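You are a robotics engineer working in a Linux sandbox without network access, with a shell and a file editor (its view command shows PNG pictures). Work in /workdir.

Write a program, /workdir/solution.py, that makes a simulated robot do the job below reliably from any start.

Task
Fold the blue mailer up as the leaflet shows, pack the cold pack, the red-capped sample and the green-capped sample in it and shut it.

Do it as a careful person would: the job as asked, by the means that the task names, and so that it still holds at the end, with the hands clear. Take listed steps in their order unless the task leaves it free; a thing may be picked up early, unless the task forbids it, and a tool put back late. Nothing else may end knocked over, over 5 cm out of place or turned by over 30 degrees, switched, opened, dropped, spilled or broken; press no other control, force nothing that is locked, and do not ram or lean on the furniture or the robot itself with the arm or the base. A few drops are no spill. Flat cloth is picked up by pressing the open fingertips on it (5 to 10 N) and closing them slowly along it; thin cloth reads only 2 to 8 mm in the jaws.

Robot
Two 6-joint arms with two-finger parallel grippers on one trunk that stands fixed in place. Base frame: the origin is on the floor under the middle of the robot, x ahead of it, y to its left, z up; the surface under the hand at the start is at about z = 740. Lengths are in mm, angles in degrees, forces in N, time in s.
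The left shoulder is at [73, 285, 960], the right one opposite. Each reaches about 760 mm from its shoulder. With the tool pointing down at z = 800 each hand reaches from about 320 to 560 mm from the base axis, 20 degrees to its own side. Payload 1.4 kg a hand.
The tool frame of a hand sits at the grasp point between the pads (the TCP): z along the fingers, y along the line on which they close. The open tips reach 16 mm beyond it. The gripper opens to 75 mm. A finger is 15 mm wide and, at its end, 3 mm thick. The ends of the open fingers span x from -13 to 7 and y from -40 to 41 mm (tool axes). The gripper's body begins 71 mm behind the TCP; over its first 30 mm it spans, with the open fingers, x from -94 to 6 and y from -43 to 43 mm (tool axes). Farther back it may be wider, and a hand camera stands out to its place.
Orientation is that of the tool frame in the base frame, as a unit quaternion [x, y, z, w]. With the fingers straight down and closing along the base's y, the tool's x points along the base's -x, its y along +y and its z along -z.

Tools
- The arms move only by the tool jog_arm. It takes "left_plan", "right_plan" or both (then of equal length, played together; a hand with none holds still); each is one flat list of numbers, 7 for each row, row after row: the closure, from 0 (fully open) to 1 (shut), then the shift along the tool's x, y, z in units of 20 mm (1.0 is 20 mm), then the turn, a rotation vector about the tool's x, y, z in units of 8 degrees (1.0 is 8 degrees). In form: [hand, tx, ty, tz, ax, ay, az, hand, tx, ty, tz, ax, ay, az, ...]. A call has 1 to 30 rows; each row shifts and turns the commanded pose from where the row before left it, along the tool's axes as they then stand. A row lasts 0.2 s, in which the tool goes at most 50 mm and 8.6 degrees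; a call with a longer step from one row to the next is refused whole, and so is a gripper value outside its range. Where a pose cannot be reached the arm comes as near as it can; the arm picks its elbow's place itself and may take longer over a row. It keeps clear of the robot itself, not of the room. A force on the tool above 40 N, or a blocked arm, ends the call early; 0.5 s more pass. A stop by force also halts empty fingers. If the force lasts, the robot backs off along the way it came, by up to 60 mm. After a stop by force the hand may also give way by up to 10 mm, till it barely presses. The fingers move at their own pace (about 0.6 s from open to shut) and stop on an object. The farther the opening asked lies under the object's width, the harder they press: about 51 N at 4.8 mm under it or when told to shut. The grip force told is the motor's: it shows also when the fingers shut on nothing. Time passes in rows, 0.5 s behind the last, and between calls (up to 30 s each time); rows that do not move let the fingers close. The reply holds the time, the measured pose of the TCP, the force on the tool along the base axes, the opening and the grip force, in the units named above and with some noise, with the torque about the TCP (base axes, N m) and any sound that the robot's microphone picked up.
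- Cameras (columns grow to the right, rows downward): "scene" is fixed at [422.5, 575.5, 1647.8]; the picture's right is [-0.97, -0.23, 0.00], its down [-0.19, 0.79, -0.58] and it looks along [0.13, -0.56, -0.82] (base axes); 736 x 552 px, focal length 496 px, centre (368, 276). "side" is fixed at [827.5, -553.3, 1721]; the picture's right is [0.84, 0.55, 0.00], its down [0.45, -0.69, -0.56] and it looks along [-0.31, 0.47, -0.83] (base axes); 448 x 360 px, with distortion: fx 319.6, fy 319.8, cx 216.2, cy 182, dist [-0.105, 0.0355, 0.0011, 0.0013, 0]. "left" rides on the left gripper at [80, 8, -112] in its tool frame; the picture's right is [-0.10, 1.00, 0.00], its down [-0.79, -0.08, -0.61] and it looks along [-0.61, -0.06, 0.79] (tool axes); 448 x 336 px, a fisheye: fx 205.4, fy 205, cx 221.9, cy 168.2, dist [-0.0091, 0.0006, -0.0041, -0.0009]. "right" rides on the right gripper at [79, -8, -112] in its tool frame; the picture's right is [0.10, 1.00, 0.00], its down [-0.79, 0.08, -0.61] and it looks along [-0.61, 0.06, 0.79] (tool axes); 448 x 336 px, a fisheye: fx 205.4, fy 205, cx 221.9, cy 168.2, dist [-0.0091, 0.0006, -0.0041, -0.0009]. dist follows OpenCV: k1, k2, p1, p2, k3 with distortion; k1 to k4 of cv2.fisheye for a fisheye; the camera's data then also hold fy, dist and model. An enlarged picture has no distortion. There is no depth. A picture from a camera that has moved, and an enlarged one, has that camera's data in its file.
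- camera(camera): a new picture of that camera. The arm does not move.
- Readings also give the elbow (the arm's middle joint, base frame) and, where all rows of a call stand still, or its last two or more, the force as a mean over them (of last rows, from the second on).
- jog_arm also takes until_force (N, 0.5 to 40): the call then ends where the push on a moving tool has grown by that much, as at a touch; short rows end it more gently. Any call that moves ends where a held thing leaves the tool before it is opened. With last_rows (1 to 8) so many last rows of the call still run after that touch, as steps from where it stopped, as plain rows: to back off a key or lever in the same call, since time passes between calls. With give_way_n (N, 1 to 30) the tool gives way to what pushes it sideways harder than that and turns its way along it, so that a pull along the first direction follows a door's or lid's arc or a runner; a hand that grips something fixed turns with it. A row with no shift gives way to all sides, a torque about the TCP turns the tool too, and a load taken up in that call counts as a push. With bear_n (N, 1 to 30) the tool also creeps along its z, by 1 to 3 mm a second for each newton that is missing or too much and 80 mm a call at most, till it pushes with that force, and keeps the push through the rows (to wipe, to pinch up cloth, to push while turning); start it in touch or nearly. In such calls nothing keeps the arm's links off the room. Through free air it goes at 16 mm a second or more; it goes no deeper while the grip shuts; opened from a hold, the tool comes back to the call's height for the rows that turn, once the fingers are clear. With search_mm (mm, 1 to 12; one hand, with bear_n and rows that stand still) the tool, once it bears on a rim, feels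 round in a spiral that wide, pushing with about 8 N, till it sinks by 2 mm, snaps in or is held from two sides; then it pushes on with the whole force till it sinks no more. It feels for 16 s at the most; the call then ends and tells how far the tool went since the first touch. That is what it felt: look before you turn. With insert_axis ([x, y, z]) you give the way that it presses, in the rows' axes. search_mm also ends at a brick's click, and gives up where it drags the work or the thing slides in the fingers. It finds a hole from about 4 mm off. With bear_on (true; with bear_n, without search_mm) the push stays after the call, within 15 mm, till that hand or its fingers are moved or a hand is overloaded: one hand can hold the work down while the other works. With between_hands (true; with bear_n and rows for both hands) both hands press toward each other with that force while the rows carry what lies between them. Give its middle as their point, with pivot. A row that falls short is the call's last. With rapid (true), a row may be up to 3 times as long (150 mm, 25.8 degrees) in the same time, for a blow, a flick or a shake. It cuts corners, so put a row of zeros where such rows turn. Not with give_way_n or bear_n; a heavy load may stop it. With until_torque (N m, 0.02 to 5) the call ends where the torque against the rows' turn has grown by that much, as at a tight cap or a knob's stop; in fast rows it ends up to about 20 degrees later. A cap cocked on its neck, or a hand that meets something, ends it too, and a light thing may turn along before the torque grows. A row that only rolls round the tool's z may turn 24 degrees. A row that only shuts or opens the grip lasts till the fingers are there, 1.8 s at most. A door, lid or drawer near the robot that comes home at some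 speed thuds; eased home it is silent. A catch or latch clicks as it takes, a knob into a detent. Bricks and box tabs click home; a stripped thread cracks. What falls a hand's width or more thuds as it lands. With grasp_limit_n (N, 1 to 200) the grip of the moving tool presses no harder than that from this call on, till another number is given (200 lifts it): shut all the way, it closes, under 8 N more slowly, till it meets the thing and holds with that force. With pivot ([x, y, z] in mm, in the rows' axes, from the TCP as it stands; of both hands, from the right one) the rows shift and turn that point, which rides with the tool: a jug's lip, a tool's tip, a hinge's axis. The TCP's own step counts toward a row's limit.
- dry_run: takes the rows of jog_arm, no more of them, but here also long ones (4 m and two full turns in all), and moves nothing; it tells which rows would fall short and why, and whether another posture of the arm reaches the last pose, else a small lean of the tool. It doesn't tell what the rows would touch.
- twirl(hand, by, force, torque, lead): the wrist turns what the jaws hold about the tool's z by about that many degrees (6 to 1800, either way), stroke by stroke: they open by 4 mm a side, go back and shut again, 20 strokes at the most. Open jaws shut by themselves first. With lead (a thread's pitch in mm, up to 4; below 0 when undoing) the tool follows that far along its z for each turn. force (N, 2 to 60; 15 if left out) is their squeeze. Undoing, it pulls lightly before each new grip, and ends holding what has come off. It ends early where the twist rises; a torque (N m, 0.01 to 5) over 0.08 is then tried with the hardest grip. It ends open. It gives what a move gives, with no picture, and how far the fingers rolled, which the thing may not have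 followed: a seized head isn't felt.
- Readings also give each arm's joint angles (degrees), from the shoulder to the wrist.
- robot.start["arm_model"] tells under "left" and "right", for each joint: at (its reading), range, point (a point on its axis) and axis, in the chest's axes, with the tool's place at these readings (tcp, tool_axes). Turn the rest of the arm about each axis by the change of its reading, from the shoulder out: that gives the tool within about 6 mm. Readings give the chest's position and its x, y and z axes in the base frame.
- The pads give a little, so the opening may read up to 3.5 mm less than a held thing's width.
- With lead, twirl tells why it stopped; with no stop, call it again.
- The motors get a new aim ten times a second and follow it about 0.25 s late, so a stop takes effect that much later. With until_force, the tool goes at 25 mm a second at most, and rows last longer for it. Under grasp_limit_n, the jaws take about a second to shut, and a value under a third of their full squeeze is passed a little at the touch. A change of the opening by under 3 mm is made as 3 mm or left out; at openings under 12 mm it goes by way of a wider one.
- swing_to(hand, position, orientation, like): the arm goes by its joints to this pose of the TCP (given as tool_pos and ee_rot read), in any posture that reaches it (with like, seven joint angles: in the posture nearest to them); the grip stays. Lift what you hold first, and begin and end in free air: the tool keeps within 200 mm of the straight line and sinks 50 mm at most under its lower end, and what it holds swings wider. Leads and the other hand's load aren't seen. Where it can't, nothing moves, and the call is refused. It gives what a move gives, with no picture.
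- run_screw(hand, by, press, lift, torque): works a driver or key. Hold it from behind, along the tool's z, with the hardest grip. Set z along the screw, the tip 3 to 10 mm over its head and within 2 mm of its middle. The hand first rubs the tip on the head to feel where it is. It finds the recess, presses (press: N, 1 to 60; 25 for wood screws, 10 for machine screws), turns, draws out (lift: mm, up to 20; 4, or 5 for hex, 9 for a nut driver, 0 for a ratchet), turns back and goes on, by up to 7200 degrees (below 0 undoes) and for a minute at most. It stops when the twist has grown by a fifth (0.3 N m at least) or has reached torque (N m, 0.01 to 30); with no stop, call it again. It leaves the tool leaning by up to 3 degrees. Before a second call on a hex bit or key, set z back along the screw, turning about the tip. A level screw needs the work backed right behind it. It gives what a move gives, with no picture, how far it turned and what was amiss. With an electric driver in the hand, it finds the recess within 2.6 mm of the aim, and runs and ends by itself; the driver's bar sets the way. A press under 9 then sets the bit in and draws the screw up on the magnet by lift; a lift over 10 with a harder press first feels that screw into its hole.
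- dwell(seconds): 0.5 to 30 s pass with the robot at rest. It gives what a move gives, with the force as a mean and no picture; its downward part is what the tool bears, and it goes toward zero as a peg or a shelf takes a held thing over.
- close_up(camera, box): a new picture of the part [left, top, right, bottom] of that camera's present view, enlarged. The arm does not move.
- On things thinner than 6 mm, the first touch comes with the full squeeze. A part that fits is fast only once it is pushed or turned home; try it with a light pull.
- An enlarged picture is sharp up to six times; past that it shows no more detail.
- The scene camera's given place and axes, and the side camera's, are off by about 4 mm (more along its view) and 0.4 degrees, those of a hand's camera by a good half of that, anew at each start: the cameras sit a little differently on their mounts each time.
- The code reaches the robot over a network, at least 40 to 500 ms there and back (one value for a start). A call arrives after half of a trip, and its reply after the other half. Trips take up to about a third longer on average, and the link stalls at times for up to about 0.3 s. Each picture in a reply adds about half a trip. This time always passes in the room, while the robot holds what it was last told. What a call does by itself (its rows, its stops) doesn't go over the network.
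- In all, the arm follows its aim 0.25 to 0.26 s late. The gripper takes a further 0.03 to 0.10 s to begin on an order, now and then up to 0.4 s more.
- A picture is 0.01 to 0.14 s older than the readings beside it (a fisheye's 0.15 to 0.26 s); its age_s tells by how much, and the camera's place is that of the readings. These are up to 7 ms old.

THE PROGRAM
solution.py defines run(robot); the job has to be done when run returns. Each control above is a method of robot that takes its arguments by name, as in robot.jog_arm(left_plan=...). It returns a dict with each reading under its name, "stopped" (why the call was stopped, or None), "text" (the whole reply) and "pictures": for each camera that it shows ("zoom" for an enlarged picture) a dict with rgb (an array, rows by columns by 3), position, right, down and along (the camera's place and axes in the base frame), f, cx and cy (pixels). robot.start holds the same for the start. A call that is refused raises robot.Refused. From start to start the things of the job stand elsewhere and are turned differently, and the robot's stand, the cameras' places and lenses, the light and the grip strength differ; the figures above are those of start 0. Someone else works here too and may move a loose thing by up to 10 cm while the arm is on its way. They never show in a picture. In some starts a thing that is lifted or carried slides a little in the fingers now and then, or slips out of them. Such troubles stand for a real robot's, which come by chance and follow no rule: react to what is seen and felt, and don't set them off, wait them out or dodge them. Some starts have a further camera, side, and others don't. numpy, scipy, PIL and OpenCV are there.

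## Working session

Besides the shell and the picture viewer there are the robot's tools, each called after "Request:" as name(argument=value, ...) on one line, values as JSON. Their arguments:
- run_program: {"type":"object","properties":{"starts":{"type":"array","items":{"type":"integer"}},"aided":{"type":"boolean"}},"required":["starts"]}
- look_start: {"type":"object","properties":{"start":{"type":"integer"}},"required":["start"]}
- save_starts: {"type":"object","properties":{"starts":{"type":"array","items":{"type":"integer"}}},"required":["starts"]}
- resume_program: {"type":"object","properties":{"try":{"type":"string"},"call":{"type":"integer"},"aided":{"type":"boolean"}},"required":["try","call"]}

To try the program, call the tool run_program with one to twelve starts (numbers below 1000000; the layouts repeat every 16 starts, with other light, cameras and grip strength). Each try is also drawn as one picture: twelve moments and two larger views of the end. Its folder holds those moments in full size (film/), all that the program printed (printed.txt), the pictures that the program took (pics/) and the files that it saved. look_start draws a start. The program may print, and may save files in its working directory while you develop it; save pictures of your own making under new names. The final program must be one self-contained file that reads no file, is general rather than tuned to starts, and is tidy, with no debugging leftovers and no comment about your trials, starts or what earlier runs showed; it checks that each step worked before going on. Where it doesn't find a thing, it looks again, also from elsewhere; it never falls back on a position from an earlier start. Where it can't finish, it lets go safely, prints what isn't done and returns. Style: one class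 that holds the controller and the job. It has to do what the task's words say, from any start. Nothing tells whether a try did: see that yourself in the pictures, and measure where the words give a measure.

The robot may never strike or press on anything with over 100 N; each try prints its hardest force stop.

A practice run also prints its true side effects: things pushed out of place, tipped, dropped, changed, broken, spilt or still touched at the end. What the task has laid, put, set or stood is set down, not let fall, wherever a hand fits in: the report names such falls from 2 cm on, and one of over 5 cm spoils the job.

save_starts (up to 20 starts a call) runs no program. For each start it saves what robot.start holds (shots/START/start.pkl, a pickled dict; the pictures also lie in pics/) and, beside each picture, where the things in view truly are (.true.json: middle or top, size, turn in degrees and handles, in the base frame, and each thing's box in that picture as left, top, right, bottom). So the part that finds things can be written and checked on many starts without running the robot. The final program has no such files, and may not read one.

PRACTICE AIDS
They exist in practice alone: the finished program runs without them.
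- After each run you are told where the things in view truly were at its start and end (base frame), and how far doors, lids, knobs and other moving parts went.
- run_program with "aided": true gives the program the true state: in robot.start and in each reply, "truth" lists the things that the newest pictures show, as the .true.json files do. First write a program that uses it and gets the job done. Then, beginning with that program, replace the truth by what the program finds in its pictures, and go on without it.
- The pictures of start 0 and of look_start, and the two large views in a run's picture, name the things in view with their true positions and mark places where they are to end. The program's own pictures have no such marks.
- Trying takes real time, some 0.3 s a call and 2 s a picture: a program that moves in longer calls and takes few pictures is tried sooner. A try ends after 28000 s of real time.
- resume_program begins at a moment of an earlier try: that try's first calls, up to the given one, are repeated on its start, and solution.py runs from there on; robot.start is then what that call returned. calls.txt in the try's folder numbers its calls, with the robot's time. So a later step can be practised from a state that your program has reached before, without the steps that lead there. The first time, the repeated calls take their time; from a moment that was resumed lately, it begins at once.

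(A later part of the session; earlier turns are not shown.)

```bash
cd /workdir && cat src/c_eyes.py
```

```text
    # Seeing the mailer

    def camera_pose(self, hand, tip, axes, errors=None):
        e, (place, frame) = self.errors[hand] if errors is None else errors, self.mount[hand]
        return tip + apply(axes, place + e[12:15]), axes @ turn(e[15:18]) @ frame

    def view(self, hand):
        """A picture from a hand's camera, with its true pose, its blue parts, and the parts that the arms leave free."""
        picture = self.robot.camera(camera=hand)["pictures"][hand]
        eye, frame = self.camera_pose(hand, *self.pose(hand))
        colour = cv2.GaussianBlur(picture["rgb"].astype(np.float32), (0, 0), .6)
        free = np.zeros(colour.shape[:2], np.float32)
        cv2.circle(free, (round(picture["cx"]), round(picture["cy"])), round(picture["f"] * 1.04), 1, -1)
        for arm in HANDS:
            (middles,), radii = self.balls(arm, [Aim(*self.pose(arm), self.opening(arm))], arm != hand)
            seen = (middles - eye) @ frame
            sizes = picture["f"] * (radii + (4 if arm == hand else 7)) / norm(seen, axis=1)
            for pixel, size in zip(project(picture, seen)[seen[:, 2] > 15], sizes[seen[:, 2] > 15]):
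                cv2.circle(free, tuple(pixel.round().astype(int).tolist()), round(size), 0, -1)
        blueness = np.log((colour[..., 2] + 5) / (colour[..., 0] + 5))
        return dict(lens=picture, eye=eye, frame=frame, colour=colour, red=colour[..., 0].copy(), free=free,
                    blue=np.clip((blueness - .12) / .25, 0, 1), slack=1 + norm(self.goal[hand].wrench[:3]) / 4)

    def showing(self, view, folds):
        """The rim points that a view should show: which, where on the card, at what pixels, facing which way in the
        picture, and whether as a pale cut edge before other card rather than as the outline against the table."""
        turns, shifts = folded(folds)
        eye, frame = (view["eye"] - self.centre) @ self.axes, self.axes.T @ view["frame"]
        R = turns[RIM_PANEL]
        point, out, normal = apply(R, RIM_POINT) + shifts[RIM_PANEL], apply(R, RIM_OUT), R[..., 2]
        distance, ray = norm(point - eye, axis=1), unit(point - eye)
        across = unit(np.cross(np.cross(out, normal), ray))
        across *= np.sign(dot(across, out))[:, None]
        lift, step = 1.5 * np.sign(dot(normal, across)), across * (4 * distance / view["lens"]["f"])[:, None]
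        corner = point + normal * lift[:, None]
        own, inside, outside = (first_hit(eye, p, turns, shifts) for p in (point - 2 * out, corner - 3 * across - step, corner + step))
        line = np.isfinite(outside)
        shown = (own > 1 - 2.5 / distance) & np.isfinite(inside) & (~line | RIM_CUT & (dot(out, ray) < -.3))
        lift[line] = 0
        pixel, along, beyond = (project(view["lens"], (point + normal * lift[:, None] + way - eye) @ frame)
                                for way in (0, np.cross(out, normal), across))
        facing = unit((along - pixel)[:, ::-1] * (1, -1))
        facing *= np.sign(dot(facing, beyond - pixel))[:, None]
        shown &= sample(view["free"], pixel[None])[0] > .9
        return RIM_PANEL[shown], (RIM_POINT + UP * lift[:, None])[shown], pixel[shown], facing[shown], line[shown]

    @staticmethod
    def strengths(view, pixel, facing, line, width):
        """How strongly the picture shows each expected rim at offsets across it, and these offsets."""
        offsets = np.arange(-width - 4, width + 4.1, .5)
        if not len(pixel):
            return np.zeros((0, len(offsets) - 16)), offsets[8:-8]
        strip = pixel[:, None] + offsets[:, None] * facing[:, None]
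        red, blue, free = (sample(view[name], strip) for name in ("red", "blue", "free"))

        def moved(values, pixels):
            return values[:, 8 + int(2 * pixels):len(offsets) - 8 + int(2 * pixels)]

        step = (moved(red, .5) - moved(red, -.5)) / (moved(red, 3) + 10) * (1 - moved(blue, 3))
        step *= moved(red, 3) > 1.5 * moved(red, -4)
        ridge = (moved(red, 0) - np.maximum(moved(red, -3), moved(red, 3))) / (moved(red, 0) + 10) * moved(blue, 4) * .6
        return np.where(line[:, None], ridge, step) * moved(blue, -4) * moved(free, 0), offsets[8:-8]

    def support(self, views, folds, width=1.5):
        """For each panel, how many of its rim points the views bear out, and how many they should show."""
        found, expected = np.zeros(len(NAMES)), np.zeros(len(NAMES))
        for view in views:
            panel, _, pixel, facing, line = self.showing(view, folds)
            strength = self.strengths(view, pixel, facing, line, width)[0].max(1)
            found += np.bincount(panel, np.clip(strength / .12, 0, 1), len(NAMES))
            expected += np.bincount(panel, minlength=len(NAMES))
        return found, expected

    def fit(self, views, widths, spread, roam=15):
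        """Fit the box's place, the folds named in spread, and each camera's small errors to the rims in the views."""
        names, count = list(spread), 3 + len(spread)
        scale = np.r_[roam, roam, roam / 3, [spread[name] for name in names],
                      *(view["slack"] * vec(1, 1, 1, .25, .25, .25) for view in views)]
        x, start = np.zeros(len(scale)), (self.centre, self.yaw, dict(self.folds), [(v["eye"], v["frame"]) for v in views])

        def assume(values):
            self.centre, self.yaw = start[0] + (*values[:2], 0), start[1] + values[2]
            self.folds = {**start[2], **{name: start[2][name] + values[3 + i] for i, name in enumerate(names)}}
            for view, (eye, frame), error in zip(views, start[3], values[count:].reshape(-1, 6)):
                view["eye"], view["frame"] = eye + error[:3], turn(error[3:]) @ frame

        def misses(values):
            assume(values)
            turns, shifts = folded(self.folds)
            parts = []
            for view, (panel, point, target, facing) in zip(views, matches):
                place = self.centre + (apply(turns[panel], point) + shifts[panel]) @ self.axes.T
                parts.append(dot(target - project(view["lens"], (place - view["eye"]) @ view["frame"]), facing))
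            return np.concatenate(parts)

        for width in widths:
            matches = []
            for view in views:
                panel, point, pixel, facing, line = self.showing(view, self.folds)
                strength, offsets = self.strengths(view, pixel, facing, line, width)
                peak = offsets[np.argmax(strength * (1 - .4 * abs(offsets) / width), 1)]
                weight = np.maximum(strength, 1e-6) ** 2 * (abs(offsets - peak[:, None]) < 1.6)
                target, good = pixel + facing * (weight @ offsets / weight.sum(1))[:, None], strength.max(1) > .07
                matches.append((panel[good], point[good], target[good], facing[good]))
            miss = misses(x)
            slopes = np.array([(miss - misses(x + nudge)) / .02 for nudge in np.eye(len(x)) * .02]).T
            for _ in range(3):
                miss = misses(x)
                weighted = slopes.T / (1 + (miss / (.3 + width / 4)) ** 2) ** 2 / (1 + width / 4)
                x = x + np.linalg.solve(weighted @ slopes + np.diag(scale ** -2.), weighted @ miss - x / scale ** 2)
            assume(x)

    def search(self, views, reach, turning):
        """Put the box where, within a reach and a turn of where it was, the most of it falls on blue in the views."""
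        turns, shifts = folded(self.folds)
        card = (apply(turns[FACE_PANEL], FACE_POINT) + shifts[FACE_PANEL])[::9]
        for reach, turning in ((reach, turning), (reach / 7, turning / 3)):
            steps = np.linspace(-reach, reach, 21)
            centres, best = self.centre + np.array([(x, y, 0) for x in steps for y in steps]), (-np.inf,)
            for yaw in self.yaw + np.linspace(-turning, turning, 9):
                places = centres[:, None] + card @ about(Z, yaw).T
                score = sum(sample((view["blue"] - .6) * view["free"], project(view["lens"], (places - view["eye"]) @ view["frame"]))
                            for view in views).sum(1)
                best = max(best, (score.max(), tuple(centres[score.argmax()]), yaw))
            self.centre, self.yaw = vec(*best[1]), best[2]

    def look(self, unsure=None):
        """Find the box's place and folds anew with both hands' cameras; unsure gives the ranges of folds that are open."""
        unsure, views = unsure or {}, [self.view(hand) for hand in HANDS]
        return self.track(views, unsure)

    def track(self, views, unsure):
        self.fit(views, (12, 6, 3), {})
        return True

    def calibrate(self):
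        """Find the flat blank, and learn each arm's errors and friction from views of it in many postures."""
        self.search([self.view(hand) for hand in HANDS], 220, 24)
        for hand in sorted(HANDS, key=lambda hand: -abs(self.goal[hand].tip[1])):
            self.park(hand)
        views, lags = {hand: [] for hand in HANDS}, {hand: [] for hand in HANDS}
        for hand in HANDS:
            side = SIDE[hand]
            for x, y, z, rise, roll, pitch in POSTURES:
                def posture(more):
                    return [self.at((x + more, y * side, z), side_tool(side, rise, roll, pitch + more / 2), 75)]

                aim, = posture(self.easiest(hand, posture, range(0, 80, 16)))
                if self.room(hand, aim) < 5:
                    continue
                self.travel(hand, aim)
                lags[hand].append((self.slip[hand], inverse(hand, *self.command[hand])[0] - self.angles(hand)))
                view = {**self.view(hand), "slack": 20}
                self.fit([view], (30, 30, 22, 14, 8, 4, 3, 3)[3 * (len(views[hand]) > 3):], {}, roam=.01)
                found, expected = (counts.sum() for counts in self.support([view], self.folds))
                if found > max(50, .55 * expected):
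                    views[hand].append((self.angles(hand), self.slip[hand], (view["eye"] - self.centre) @ self.axes,
                                        self.axes.T @ view["frame"]))
                    if len(views[hand]) in (1, 4):
                        self.learn_errors(views)
            if len(views[hand]) < 7:
                raise RuntimeError(f"the {hand} camera does not find the flat mailer")
            self.learn_errors(views)
            slips, lag = map(np.array, zip(*lags[hand]))
            for joint, usual in enumerate(USUAL_FRICTION):
                terms = np.r_[np.c_[slips[:, joint], np.ones(len(slips))], np.eye(2)]
                self.friction[hand][joint], self.droop[hand][joint] = np.linalg.lstsq(terms, np.r_[lag[:, joint], usual, 0], rcond=None)[0]
            self.park(hand)

    def learn_errors(self, views):
        """Fit both arms' errors and the blank's place to the cameras' poses as seen from the blank."""
        data = {hand: tuple(map(np.array, zip(*found))) for hand, found in views.items() if found}

        def misses(x):
            axes, parts = about(Z, x[2]), [(x[3:].reshape(2, -1) - USUAL_ERRORS) / ERROR_SPREAD]
            for hand, errors in zip(HANDS, x[3:].reshape(2, -1)):
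                if hand in data:
                    q, slip, eyes, frames = data[hand]
                    eye, frame = self.camera_pose(hand, *self.model(hand, q, slip, errors), errors)
                    swing = turn_of(axes @ frames @ frame.transpose(0, 2, 1))
                    shift = eyes @ axes.T + (*x[:2], TABLE) - eye + np.cross(np.radians(swing), frame[..., 2] * 150)
                    parts += [shift / .6, swing / .15]
            return np.concatenate([part.ravel() for part in parts])

        x = least_squares(misses, np.r_[self.centre[:2], self.yaw, *self.errors.values()], loss="soft_l1", f_scale=2,
                          x_scale=np.r_[5, 5, 1, ERROR_SPREAD, ERROR_SPREAD], ftol=1e-5, max_nfev=40).x
        self.centre, self.yaw, self.errors = vec(*x[:2], TABLE), x[2], dict(zip(HANDS, x[3:].reshape(2, -1)))
        for hand in HANDS:
            self.goal[hand] = Aim(*self.model(hand, self.wanted[hand], np.zeros(6)), self.goal[hand].gap)
```

```bash
cd /workdir && cat job.py
```

```text
from ctl import *
OTHER={'left':'right','right':'left'}
TN={'front':'front wall','back':'back wall','lid':'lid','tuck':'tuck flap'}
for _s,_n in((1,'left'),(-1,'right')):
    for a,b in(('front ear','front ear'),('back ear','back ear'),('wing','lid wing'),('outer','outer wall'),('top','wall top'),('inner','inner wall')): TN[a,_s]=_n+' '+b
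def cs(a): return np.cos(np.radians(a)),np.sin(np.radians(a))
def crease(k,a,rest=0): return k*max(0,min(a-rest,.38*a+3.5))
class Job(Dev):
    lean=vec(0,0)
    def ang(s,k):
        t=s.things(); a=t.get('blue mailer '+TN[k],{}).get('now',np.nan)
        if a!=a and k=='back':
            for n in('left back ear','right back ear'):
                if 'blue mailer '+n in t:
                    p=s.B.T@(vec(*t['blue mailer '+n]['centre'])-s.c); a=np.degrees(np.arctan2(p[2]-1.5,p[0]-61.5)-np.arctan2(28.7,35.8))
        return a if a==a else s.folds.get(k,np.nan)
    def audit(s,states):
        import geo
        super().audit(states); s.folds=dict(s.folds); s.folds.update({k:s.ang(k) for k in TN if s.ang(k)==s.ang(k)})
    def touching(s,tag=''):
        import geo
        s.folds=dict(s.folds); s.folds.update({k:s.ang(k) for k in TN if s.ang(k)==s.ang(k)})
        for h in HANDS:
            o=geo.near(geo.cloud(h,*s.pose(h),s.now[h+'_finger_gap'],s.angles(h)),s.c,s.B,s.folds,5)
            o={k:round(v) for k,v in o.items() if k not in('table/fing','floor/fing') and not (s.gap[h]<40 and k.endswith('/fing') and v<1)}
            if o: print('   near',h,o,file=s.log,flush=True)
    def say(s,*a,**k): super().say(*a,**k); s.touching()
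    def wait(s,t): s.now=s.robot.dwell(seconds=t)
    def go(s,h,speed,*w): s.move(speed,**{h:list(w)})
    def tip(s,h,finger=0):
        p,R=s.pose(h); return s.B.T@(p+R[:,1]*finger*s.now[h+'_finger_gap']/2-s.c)
    def room(s,h,*w): return s.solve(h,np.array([k[0] for k in w]),np.array([k[1] for k in w]))[1].min()
    def travel(s,h,w,speed=250):
        a,b=s.solve(h,*s.goal[h])[0],s.solve(h,*w[:2])[0]; n=max(1,int(np.abs(b-a).max()/6)); p0,g0=s.goal[h][0],s.gap[h]
        T=np.arange(1,n)/n
        J=[(*s.model(h,a+(b-a)*t,0*a),g0+(w[2]-g0)*t) for t in T]+[w]
        L=[(p0+(w[0]-p0)*t,*k[1:]) for t,k in zip(T,J)]+[w]
        s.go(h,speed,*(L if s.room(h,*L)>2 else J))
    def rise(s,h,z,out=0):
        p,R=s.goal[h]; s.go(h,150,(p,R,s.gap[h]),*[s.eased(h,(p+UP*u,R,s.gap[h])) for u in np.linspace(0,max(0,TABLE+z-p[2]),5)[1:]])
    def eased(s,h,w):
        axis=np.cross(w[0]-vec(60,300*SIDE[h],0),UP); axis/=np.linalg.norm(axis)
        for a in range(0,60,3):
            v=(w[0],turn(axis*np.radians(a))@w[1],*w[2:])
            if s.room(h,v)>5: return v
        return w
    def reaching(s,h,make,pitches=(0,8,16,24,32,40)):
        r=[s.room(h,*make(p)) for p in pitches]
        return make(pitches[next((i for i,v in enumerate(r) if v>12),int(np.argmax(r)))])
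    def hold(s,h,x,y,force=18,rise=70,pitch=0,roll=0,against=(0,0),high=130):
        def make(p):
            R=side_tool(SIDE[h],rise,roll=roll,pitch=pitch+p); low=3+extent(R,UP)
            return [s.K((x,y,high),R),s.K((x,y,low+12),R),s.K((x,y,low),R),s.K((x,y,low),R,F=(*against,-force))]
        w=s.reaching(h,make); s.travel(h,s.eased(h,w[0])); s.go(h,150,w[1]); s.go(h,30,*w[2:])
    def braced(s,h,speed,*w):
        o=OTHER[h]; down=s.push[o][2]
        s.move(speed,**{h:list(w),o:[(*s.goal[o],s.gap[o],np.r_[s.lean-.8*k[3][:2],s.push[o][2:]]) for k in w]})
    def park(s,h,z=170):
        s.rise(h,z); s.travel(h,(vec(330,300*SIDE[h],TABLE+190),DOWN,s.gap[h]))
    def press_to(s,h,w,m,n=3):
        "push on along m till the tip is there"
        m=s.B@m; p,R,gap,F=w
        for i in range(n):
            miss=(p-s.pose(h)[0])@m
            if abs(miss)<1: break
            J=levers(h,s.angles(h),TIP)[:,:3]@m; F=F+np.r_[m,0,0,0]*np.clip(miss/np.radians(J@(J/GAIN)),-2,2); s.braced(h,60,(p,R,gap,F))
        return F[:3]@m
    def hook(s,h,o,d,L,k,rest,angles,tilts=(30,8),wide=55,leans=(0,8,16,24,32),sunk=0,grab=2):
        "o: point on the crease, d: the way the flap lies"
        o,d=vec(*o,0),vec(*d,0); cam=vec(-1,0,0) if d[1] else vec(0,SIDE[h],0)
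        def K(u,z,fu=0,fz=0,gap=wide,tilt=tilts[1]):
            R=turn(np.cross(UP,cam)*np.radians(p))@tool(-UP*cs(tilt)[0]-d*cs(tilt)[1],cam)
            return s.K(o+d*u+UP*(z+5.75*abs(R[2,0])+.3),R,gap,np.sign(R[:,1]@d),d*fu+UP*fz)
        def at(a,load=1,gap=None,out=0):
            c,n=cs(a); tilt=np.interp(a,(35,82),tilts); push=load*np.interp(a,(0,40,80),(grab,grab*.75,0)); b=cs(max(a,90-tilt)); deep=min(16,L*n+sunk)
            t=load*crease(k,a,rest)/(L-np.interp(a,(80,95),(0,13)))
            return K(L*c+1.5*n-deep*b[0]+out,L*n+1.5-1.5*c-deep*b[1],-push*c-t*n,-push*n+t*c,np.interp(a,(60,90),(wide,32)) if gap is None else gap,tilt)
        for p in leans:
            if s.room(h,K(L+10,90),*map(at,angles))>12: break
        return K,at
    def pry(s,h,name,o,d,L,k,top,first=45):
        K,at=s.hook(h,o,d,L,k,0,(10,45,90,top))
        s.travel(h,K(L+10,110)); miss=lambda:(s.pose(h)[0]-s.goal[h][0])@s.B@vec(*d,0)
        for N in (7,7):
            s.go(h,150,K(L+8,12)); s.go(h,30,K(L+6,0),K(L+6,0,0,-3)); s.braced(h,20,K(L,0,-4,-3),K(L,0,-N-1,-3))
            rho=L+miss(); s.say('in',[h]); arc=lambda a,N=N:K(rho*cs(a)[0],rho*cs(a)[1],-N*cs(.65*a)[0],-N*cs(.65*a)[1])
            s.braced(h,35,*map(arc,np.arange(0,first+1,5))); s.say('up',[h])
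            s.braced(h,60,arc(first,0),K(L+8,L*.7),K(L+10,10,tilt=30)); s.say('rest',[])
            s.braced(h,30,K(L+8,0,tilt=30),K(L+8,0,0,-2,tilt=30),K(L-7,0,-2,-2,tilt=30))
            s.braced(h,35,*map(at,range(12,83,7))); s.say('82',[h])
            if s.ang(name)+(s.ang(('top',name[1])) if name[0]=='inner' else 0)>40: return at
            s.go(h,100,K(0,L+10),K(L+8,L))
        raise Trouble('flap did not lift')
    def over(s,h,at,d,a0,top,hold=6):
        s.braced(h,40,*map(at,np.arange(a0,top,6)),at(top)); s.say(f"{top} {s.push[h]}",[h])
        f=s.press_to(h,at(top),-vec(*d,0)*cs(top)[1]+UP*cs(top)[0]); s.wait(hold); s.say(f'held {f:.1f}',[h]); s.cu('top')
        s.braced(h,60,*[at(a,max(0,(a-88)/(top-88)),32) for a in np.linspace(top,72,10)]); s.rise(h,120); s.say('done',[])
    def drag(s,h,d):
        p,R=s.goal[h]; F=s.push[h]; d=vec(*d,0); pull=d/np.linalg.norm(d)*-F[2]*.6
        s.go(h,40,(p,R,0,F+pull),(p+d,R,0,F+pull),(p+d,R,0,F)); s.box(); s.say(f"dragged {s.c} {s.now[h+'_force']}",[h])
    def wall(s,h,a0,top=147):
        e=SIDE[h]
        K,at=s.hook(h,(-61.5,-24*e),(-1,0),73,8.5,a0,(a0,90,top),(4,2),leans=(30,),grab=2.5)
        w=at(a0,0,out=12); s.travel(h,(w[0]+UP*90,*w[1:])); s.go(h,100,w); s.over(h,at,(-1,0),a0,top)
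    def ear(s,h,top=160,wall=84,hold=6,z=38,rho=44):
        e=SIDE[h]; R=side_tool(e,90,roll=40,pitch=8)
        def at(a,clear=0,dz=0):
            Q,t=lie(('front ear',e),{'front':wall,('front ear',e):a}); m=Q[:,2]
            return s.K(t+Q@vec(-61.5-z,e*(95+rho),-1.5-clear-extent(R,m))+UP*dz,R,0,F=m*(0 if clear else 35*np.interp(a,(0,90,170),(.15,1,1.7))/rho)),m
        s.travel(h,at(0,16,80)[0]); s.go(h,100,at(0,16)[0]); s.go(h,50,*[at(a)[0] for a in np.linspace(0,top,20)]); s.say('top',[h])
        f=s.press_to(h,*at(top)); s.wait(hold); s.say(f'held {f:.1f}',[h]); s.cu('ear')
        s.go(h,60,*[at(a,2)[0] for a in np.linspace(top,70,10)]); s.rise(h,120); s.say('done',[])
    def strip(s,h):
        e=SIDE[h]; at=s.pry(h,('inner',e),(0,e*175),(0,e),75,2.5,82,55); w=at(82,1,0); s.move(40,30,**{h:[w]}); s.wait(.5); s.say(f"pinched {s.now[h+'_finger_gap']}",[h])
        pitch=np.degrees(np.arcsin((s.B.T@w[1])[0,2]))
        def on(al,phi,gap=0,out=0,load=0):
            Q,t=lie(('inner',e),{('outer',e):al,('top',e):(phi-al)/2,('inner',e):(phi-al)/2})
            return s.K(t+Q@vec(0,e*(235+out),0),side_tool(e,phi,pitch=pitch),gap,F=vec(0,-e*cs(al)[1],cs(al)[0])*load*crease(5,al)/73)
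        s.go(h,50,*[on(al,np.interp(al,(0,45,85),(82,68,78)),load=1) for al in range(15,86,5)]); s.say('up',[h]); s.wait(2)
        s.go(h,60,on(65,66,load=.5),on(46,58)); s.go(h,60,on(46,58,30),on(46,58,30),on(46,58,30,40)); s.say('done',[])
    def take_ear(s,h,a,u,v,pitches):
        e=SIDE[h]; Q,t=lie('back',{'back':a}); P=t+Q@vec(61.5+u,95*e,v)
        def make(p): R=side_tool(e,90,pitch=p); return [s.K(P-R[:,2]*45,R,44),s.K(P,R,44),s.K(P,R,0)]
        w=s.reaching(h,make,pitches); s.travel(h,s.eased(h,(w[0][0]+UP*25,*w[0][1:]))); s.go(h,80,*w[:2]); s.move(40,200,**{h:w[2:]}); s.wait(.5); s.say(f"pinched {s.now[h+'_finger_gap']}",[h])
    def let_go(s,h,out=45,gap=44):
        p,R=s.goal[h]; s.go(h,60,(p,R,0),(p,R,gap),(p,R,gap),(p,R,gap),(p-R[:,2]*out,R,gap))
    def bearing(s,h,a,by=0,load=1):
        "the hand on a back ear, turned with the wall by an angle"
        p,R=s.goal[h]; o=s.c+s.B@vec(61.5,60*SIDE[h],1.5); Q=turn(-s.B[:,1]*np.radians(by)); p=o+Q@(p-o); F=vec(0,0,-5)
        return p,Q@R,0,load*np.r_[F,np.cross(o-p,F)-s.B[:,1]*crease(8,a)]
    def back(s,h,mid=50):
        o=OTHER[h]; s.take_ear(h,0,40,32,(4,8,12)); s.go(h,40,*[s.bearing(h,a,a) for a in np.linspace(0,mid,10)]); s.say('mid',[h]); s.box(); a=s.ang('back')
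        s.take_ear(o,a,38,36,(16,22,28,34)); s.move(40,**{o:[s.bearing(o,a)],h:[s.bearing(h,a,0,0)]}); s.let_go(h,25); s.say('passed'); s.box(); a=s.ang('back')
        s.take_ear(h,a,52,28,(10,14)); s.move(40,**{o:[s.bearing(o,a,0,0)],h:[s.bearing(h,a)]}); s.let_go(o); s.say('back')
        s.go(o,150,s.eased(o,(s.goal[o][0]+vec(-30,SIDE[o]*60,70),s.goal[o][1],20)))
        s.go(h,40,*[s.bearing(h,b,b-a) for b in np.linspace(a,86,8)]); s.say('up',[h])
        for i in range(2): s.box(); s.go(h,40,s.bearing(h,88,88-s.ang('back'))); s.say('set',[h])
        s.box()
    def curl(s,h,al0=44,be0=14,x=10,pitch=35,grip=25):
        e=SIDE[h]; M=170
        def at(al,top,inner,rho,clear=0):
            Q,t=lie(('inner',e),{('outer',e):al,('top',e):top,('inner',e):inner}); m=Q[:,2]; be=top+inner
            B=t+Q@vec(x,e*(178+rho),-2.5-clear)
            tilt=np.interp(al+be,(60,110,180,225,270),(50,48,28,15,0)); R=rx(-e*tilt)@side_tool(e,90,pitch=pitch)
            gap=np.clip((100.3-e*B[1])/cs(tilt)[0]+max(0,90-be)*.5,0,68) if al>=90 else 30
            F=m*(crease(5,al,al0-8)+40)/(rho+73) if be<=30 else m*M/(rho+6.7*cs(inner)[0])
            if be>70: F[1]=-e*max(-e*F[1],2)
            return s.K(B,R,gap,-e,F*(clear==0))
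        w=at(al0,be0/2,be0/2,40,14); up=(w[0]-w[1][:,2]*50,*w[1:]); s.travel(h,s.eased(h,(up[0]+UP*50,*w[1:]))); s.go(h,100,up,w)
        s.braced(h,50,*[at(al,*[np.interp(al,(al0,90),(be0,30))/2]*2,40) for al in np.linspace(al0,90,8)]); s.say('outer up')
        def run(*keys):
            keys=np.array(keys,float); s.braced(h,30,*[at(90,*(a+(b-a)*t)) for a,b in zip(keys,keys[1:]) for t in np.linspace(0,1,5)[1:]]); s.say(f"{keys[-1]} gap {s.now[h+'_finger_gap']}",[h])
        run((15,15,40),(45,45,48),(68,68,52),(75,75,62))
        R=side_tool(e,90,pitch=pitch); low=lambda gap,z=10:s.K((x,e*(100.3-gap/2),z),R,gap)
        s.go(h,30,low(40)); s.say('low',[h])
        for g in (26,20,15,12):
            s.move(30,200,**{h:[low(g)]}); s.say(f"{g} gap {s.now[h+'_finger_gap']} {s.now[h+'_finger_force']}",[h])
        s.latch(h,x,pitch)
    def latch(s,h,x=10,pitch=35):
        e=SIDE[h]; R=side_tool(e,90,pitch=pitch); arm=R@vec(6,0,-80)
        def low(P,gap=12,z=15): F=vec(0,0,-P); return s.K((x,e*95,z),R,gap,0,F,np.cross(arm,F))
        for P in (10,18,24,28,32):
            s.go(h,30,low(P)); s.say(f"{P} {s.now[h+'_force']} {s.now[h+'_finger_gap']} {s.now[h+'_finger_force']}",[h])
        s.go(h,30,low(0),low(0,12,25))
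    def lift(s,h,name,top,p0,pitch,x,a=(82,88),grip=10,hold=3):
        "raise a wall by its pinched ear"
        e=SIDE[h]; ear=name+' ear',e; M=100
        def on(t,gap=0,load=1):
            k=t/top; Q,o=lie(ear,{name:t,ear:a[0]+(a[1]-a[0])*k}); p=p0+(pitch-p0)*k; n=e*-Q[:,2]; z=vec(cs(p)[1],0,-cs(p)[0]); z-=n*(z@n)
            R=tool(z,y=n*e*e); R=tool(z,y=n*np.sign(n[1])); P=o+Q@vec(x,e*143,0)
            r=(P-vec(np.sign(x)*61.5,P[1],1.5)); T=np.cross((0,-np.sign(x),0),r)/(r@r)
            return s.K(P+R[:,2]*6,R,gap,F=load*T*M*np.interp(t,(0,90),(.15,1)))
        s.go(h,40,on(0,30,0)); s.move(40,grip,**{h:[on(0,0,0)]}); s.wait(.6); s.say(f"pinched {s.now[h+'_finger_gap']} {s.now[h+'_finger_force']}",[h])
        for t0,t1 in((0,top/3),(top/3,top*2/3),(top*2/3,top)):
            s.go(h,30,*map(on,np.linspace(t0,t1,6))); s.say(f'{t1:.0f} dq{inverse(h,*s.aim[h])[0]-s.angles(h)}',[h])
        s.wait(hold); return on
    def flip(s,h):
        e=SIDE[h]; at=s.pry(h,('back ear',e),(84,95*e),(0,e),57.4,.93,155); s.over(h,at,(0,e),82,155)
    def nudge(s,h):
        K,at=s.hook(h,(-61.5,-24*SIDE[h]),(-1,0),73,3,76,(60,90,100),(4,2),leans=(30,),grab=0)
        w=at(60,0,out=12); s.travel(h,(w[0]+UP*90,*w[1:])); s.go(h,100,w)
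        s.go(h,40,*map(at,(70,80,90,80,70))); s.rise(h,130); s.say('nudged',[])
    def item(s,name):
        t=s.things()[name]; return vec(*t['centre'][:2],TABLE),t['yaw']
    def pack(s,h,P,yaw,width,y,tilt,pitch=27):
        lean=ry(-pitch)@DOWN; grip=vec(-7,0,4+extent(lean,UP))
        def take(a,z,gap): return P+rz(a)@grip+UP*z,rz(a)@lean,gap
        a=max((yaw+k for k in (-360,-180,0,180,360)),key=lambda a:s.room(h,take(a,0,0),take(a,90,0)))
        s.travel(h,take(a,70,min(75,width+22))); s.go(h,100,take(a,10,s.gap[h])); s.go(h,40,take(a,0,s.gap[h])); s.say('at',[h])
        s.move(40,15,**{h:[take(a,0,0)]}); s.wait(.5); s.say(f"gap {s.now[h+'_finger_gap']} {s.now[h+'_finger_force']}",[h])
        s.go(h,100,take(a,40,0)); s.go(h,150,s.eased(h,take(a,110,0)))
        def put(y,z,t=0,gap=0):
            Q=rx(t); return s.K(vec(4,y,3+z+width/2*abs(Q[2,1]))+Q@grip,Q@lean,gap)
        e=SIDE[h]; s.travel(h,put(e*170,105)); s.go(h,150,put(y*.7,100)); s.go(h,100,put(y*.7,25)); s.say('in',[h])
        s.go(h,40,put(y,6,tilt),put(y,-.5,tilt)); s.say(f"down {s.now[h+'_finger_gap']}",[h])
        gap=s.now[h+'_finger_gap']+5; s.go(h,40,put(y,-.5,tilt,gap)); s.wait(.5); s.say(f"open {s.now[h+'_finger_gap']}",[h])
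        s.go(h,60,put(y-tilt*.3,20,tilt,gap)); s.go(h,150,put(y*.7,50,0,gap),put(y*.7,100,0,gap),put(e*200,120,0,gap)); s.items()
    def items(s):
        for k,t in s.things().items():
            if 'mailer' not in k: print('  ',k,s.B.T@(vec(*t['centre'])-s.c),t['yaw'],t.get('tilt'),file=s.log,flush=True)
    def wing(s,h,lam,w,gap=0,back=0,load=0,share=.5,p=33,u=45,v=48):
        e=SIDE[h]; folds={'back':89,'lid':lam,('wing',e):w}; Q,t=lie(('wing',e),folds); L=lie('lid',folds)[0]
        R=tool(Q@vec(-cs(p)[0],-e*cs(p)[1],0),Q@vec(0,e,0)); P=t+Q@vec(255.5-u,e*(88+v),0)
        return s.K(P-R[:,2]*back,R,gap,0,-UP*load*share*crease(12,lam)/max(40,62-P[0]),load*L[:,0]*e*crease(6,w))
    def both(s,speed,make,grip=None): s.move(speed,grip,**{h:make(h) for h in HANDS})
    def wings(s,lam=42):
        for h in HANDS: s.travel(h,s.wing(h,0,0,30,60))
        s.both(60,lambda h:[s.wing(h,0,0,30)]); s.both(40,lambda h:[s.wing(h,0,0)],30); s.wait(.5); s.say(f"pinched {s.now['left_finger_gap']} {s.now['right_finger_gap']}")
        s.c,s.B=vec(435,0,TABLE),np.eye(3); s.both(40,lambda h:[s.wing(h,0,0)]); s.box()
        s.both(40,lambda h:[s.wing(h,0,w,load=1) for w in np.linspace(0,98,15)]); s.say('folded')
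        s.both(40,lambda h:[s.wing(h,l,98,load=1) for l in np.linspace(0,lam,9)]); s.say('lid'); s.box()
    def unwing(s,h,lam):
        s.go(h,40,s.wing(h,lam,91),*[s.wing(h,lam,91,14)]*3); s.go(h,60,s.wing(h,lam,91,14,45)); p,R=s.goal[h]; s.go(h,150,(p+s.B@vec(0,SIDE[h]*80,15),R,14))
    def tuck_grip(s,h,lam,th=0,gap=0,back=0,Ml=0,Mt=0,r=78):
        e=SIDE[h]; Q,t=lie('tuck',{'back':90,'lid':lam,'tuck':th}); R=tool(Q@vec(-cs(r)[1],-e*cs(r)[0],0),Q@vec(0,e,0)); P=t+Q@vec(255.5+46,e*48,0)
        F=-UP*(Ml-Mt)/(121*cs(lam)[1]); return s.K(P-R[:,2]*back,R,gap,0,F,vec(0,-Mt,0)-np.cross(Q[:,0]*46,F))
    def anchor(s,h,force=15):
        e=SIDE[h]; R=side_tool(e,40,pitch=10); z=76+extent(R,UP); at=lambda y,dz,F=0:s.K((25,e*y,z+dz),R,F=(0,-e*F*.12,-F))
        s.travel(h,at(170,40)); s.go(h,100,at(100,12)); s.go(h,30,at(91,4),at(91,0),at(91,0,force)); s.lean=s.push[h][:2]
    def along(s,h,make,keys,speed=35,go=None):
        keys=np.array(keys,float)
        for a,b in zip(keys,keys[1:]):
            (go or s.braced)(h,speed,*[make(*(a+(b-a)*t)) for t in np.linspace(0,1,6)[1:]]); s.say(f'{b}',[h])
    def set_lid(s,h,lam=42,top=70):
        o=OTHER[h]; e=SIDE[h]; s.go(o,40,s.wing(o,lam,96,load=1,share=1)); s.unwing(h,lam)
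        w=s.tuck_grip(h,lam-1,0,40,50); s.travel(h,(w[0]+s.B@vec(0,e*90,0),*w[1:])); s.go(h,150,w); s.go(h,60,s.tuck_grip(h,lam-1,0,40)); s.move(40,30,**{h:[s.tuck_grip(h,lam-1)]}); s.wait(.5)
        grip=lambda l,t,Ml,Mt:s.tuck_grip(h,l,t,0,0,Ml,Mt)
        s.go(h,40,grip(lam,0,220,0)); s.unwing(o,lam); s.box()
        s.along(h,grip,[(lam,0,220,0),(top,0,380,0)],go=s.go); s.box(); s.anchor(o); s.say('anchored',[o])
        s.along(h,grip,[(top,0,380,0),(55,20,0,280),(34,47,-150,330)]); s.wait(5)
        s.along(h,grip,[(34,47,-150,330),(46,24,100,0)]); s.go(h,40,*[s.tuck_grip(h,46,24,40)]*3); s.go(h,80,s.tuck_grip(h,46,24,40,40)); s.say('up',[h]); s.box()
    def on_edge(s,h,lam,th,Mt=0,Ml=0,clear=0,at=16):
        Q,t=lie('tuck',{'back':90,'lid':lam,'tuck':th}); R=ry(-np.interp(lam+th,(70,155),(12,36)))@DOWN; N=Mt/65; n=R@vec(-.738,0,.674)
        E=np.clip((N*(65+121*cs(th)[0])-Ml)/(121*cs(th)[1]+1),-N,3*N)
        return s.K(t+Q@vec(255.5+65,-SIDE[h]*64,-1.5)+R@vec(5.5+.674*at,0,.738*at)-n*clear,R,0,0,Q[:,2]*N-Q[:,0]*E)
    def edge(s,h):
        lam,th=s.ang('lid'),s.ang('tuck'); s.travel(h,s.on_edge(h,lam,th,clear=22)); s.go(h,40,s.on_edge(h,lam,th,clear=2))
        s.along(h,lambda *k:s.on_edge(h,*k),[(lam,th,0,0),(lam+1,th+3,120,150),(lam+2,th+18,190,150),(48,60,210,150),(48,85,210,100),(46,111,220,0)])
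        s.wait(3); s.braced(h,35,*[s.on_edge(h,46,th,220*max(0,th-70)/38,clear=(108-th)*.15) for th in np.linspace(108,50,8)]); s.say('off',[h]); s.box()
    def astride(s,h,lam,th,pitch,Mt=0,Ml=0,wide=75,up=0,rho=38,side=32,y=50):
        folds={'back':89,'lid':lam,'tuck':th}; L,o=lie('lid',folds); Q,t=lie('tuck',folds); B=t+Q@vec(255.5+rho,-SIDE[h]*y,-1.5); u=vec(cs(pitch)[0],0,cs(pitch)[1])
        gap=min(75,wide+(1.5+(B-o)@L[:,2])/-(u@L[:,2]))
        R=turn(-u*SIDE[h]*np.radians(side))@tool((u[2],0,-u[0]),(0,SIDE[h],0))
        return s.K(B+u*gap/2+(up+3)*vec(-u[2],0,u[0]),R,gap,F=Q[:,2]*Mt/rho+L[:,2]*Ml/97)
    def on_lid(s,h,lam,F,pitch,gap,up=0,side=32,y=50):
        L,o=lie('lid',{'back':89,'lid':lam}); u=vec(cs(pitch)[0],0,cs(pitch)[1]); R=turn(-u*SIDE[h]*np.radians(side))@tool((u[2],0,-u[0]),(0,SIDE[h],0))
        return s.K(o+L@vec(255.5-24,-SIDE[h]*y,-1.5)-u*gap/2+3*vec(-u[2],0,u[0])+UP*up,R,gap,F=L[:,2]*F)
    def vee(s,h):
        lam,th=s.ang('lid'),s.ang('tuck'); on=lambda *k:s.astride(h,*k)
        s.travel(h,on(lam,th,20,0,0,75,40)); s.go(h,60,on(lam,th,20,0,0,75,8))
        s.along(h,on,[(lam,th,20,0,0,75),(lam,th+3,20,60,0,75),(lam+1,85,22,130,0,75),(lam+1,100,25,165,0,60),(lam+1,113,30,200,0,20),(lam+1,113,30,200,0,0),(lam+6,113,35,200,350,0),(60,113,42,200,450,0),(68,112,48,190,500,0)]); s.cu('in',(-40,0,90),100); s.save('o')
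        gap=s.gap[h]; s.along(h,lambda *k:s.on_lid(h,*k),[(68,5,48,gap),(69,5,35,gap+14),(70,5,20,72),(78,6,20,72)])
        o=OTHER[h]; p,R=s.goal[o]; s.go(o,40,(p,R,0),(p+vec(0,25,20),R,0)); s.go(o,150,(p+vec(0,200,60),R,0)); s.lean=vec(0,0)
        s.along(h,lambda *k:s.on_lid(h,*k),[(78,6,20,72),(90,9,20,72),(90,16,20,72)],go=s.go); s.wait(8); s.say('held',[h]); s.cu('shut',(-40,0,90),100)
        s.go(h,30,s.on_lid(h,90,0,20,72),s.on_lid(h,90,0,20,72,50)); s.say('off',[h])
```

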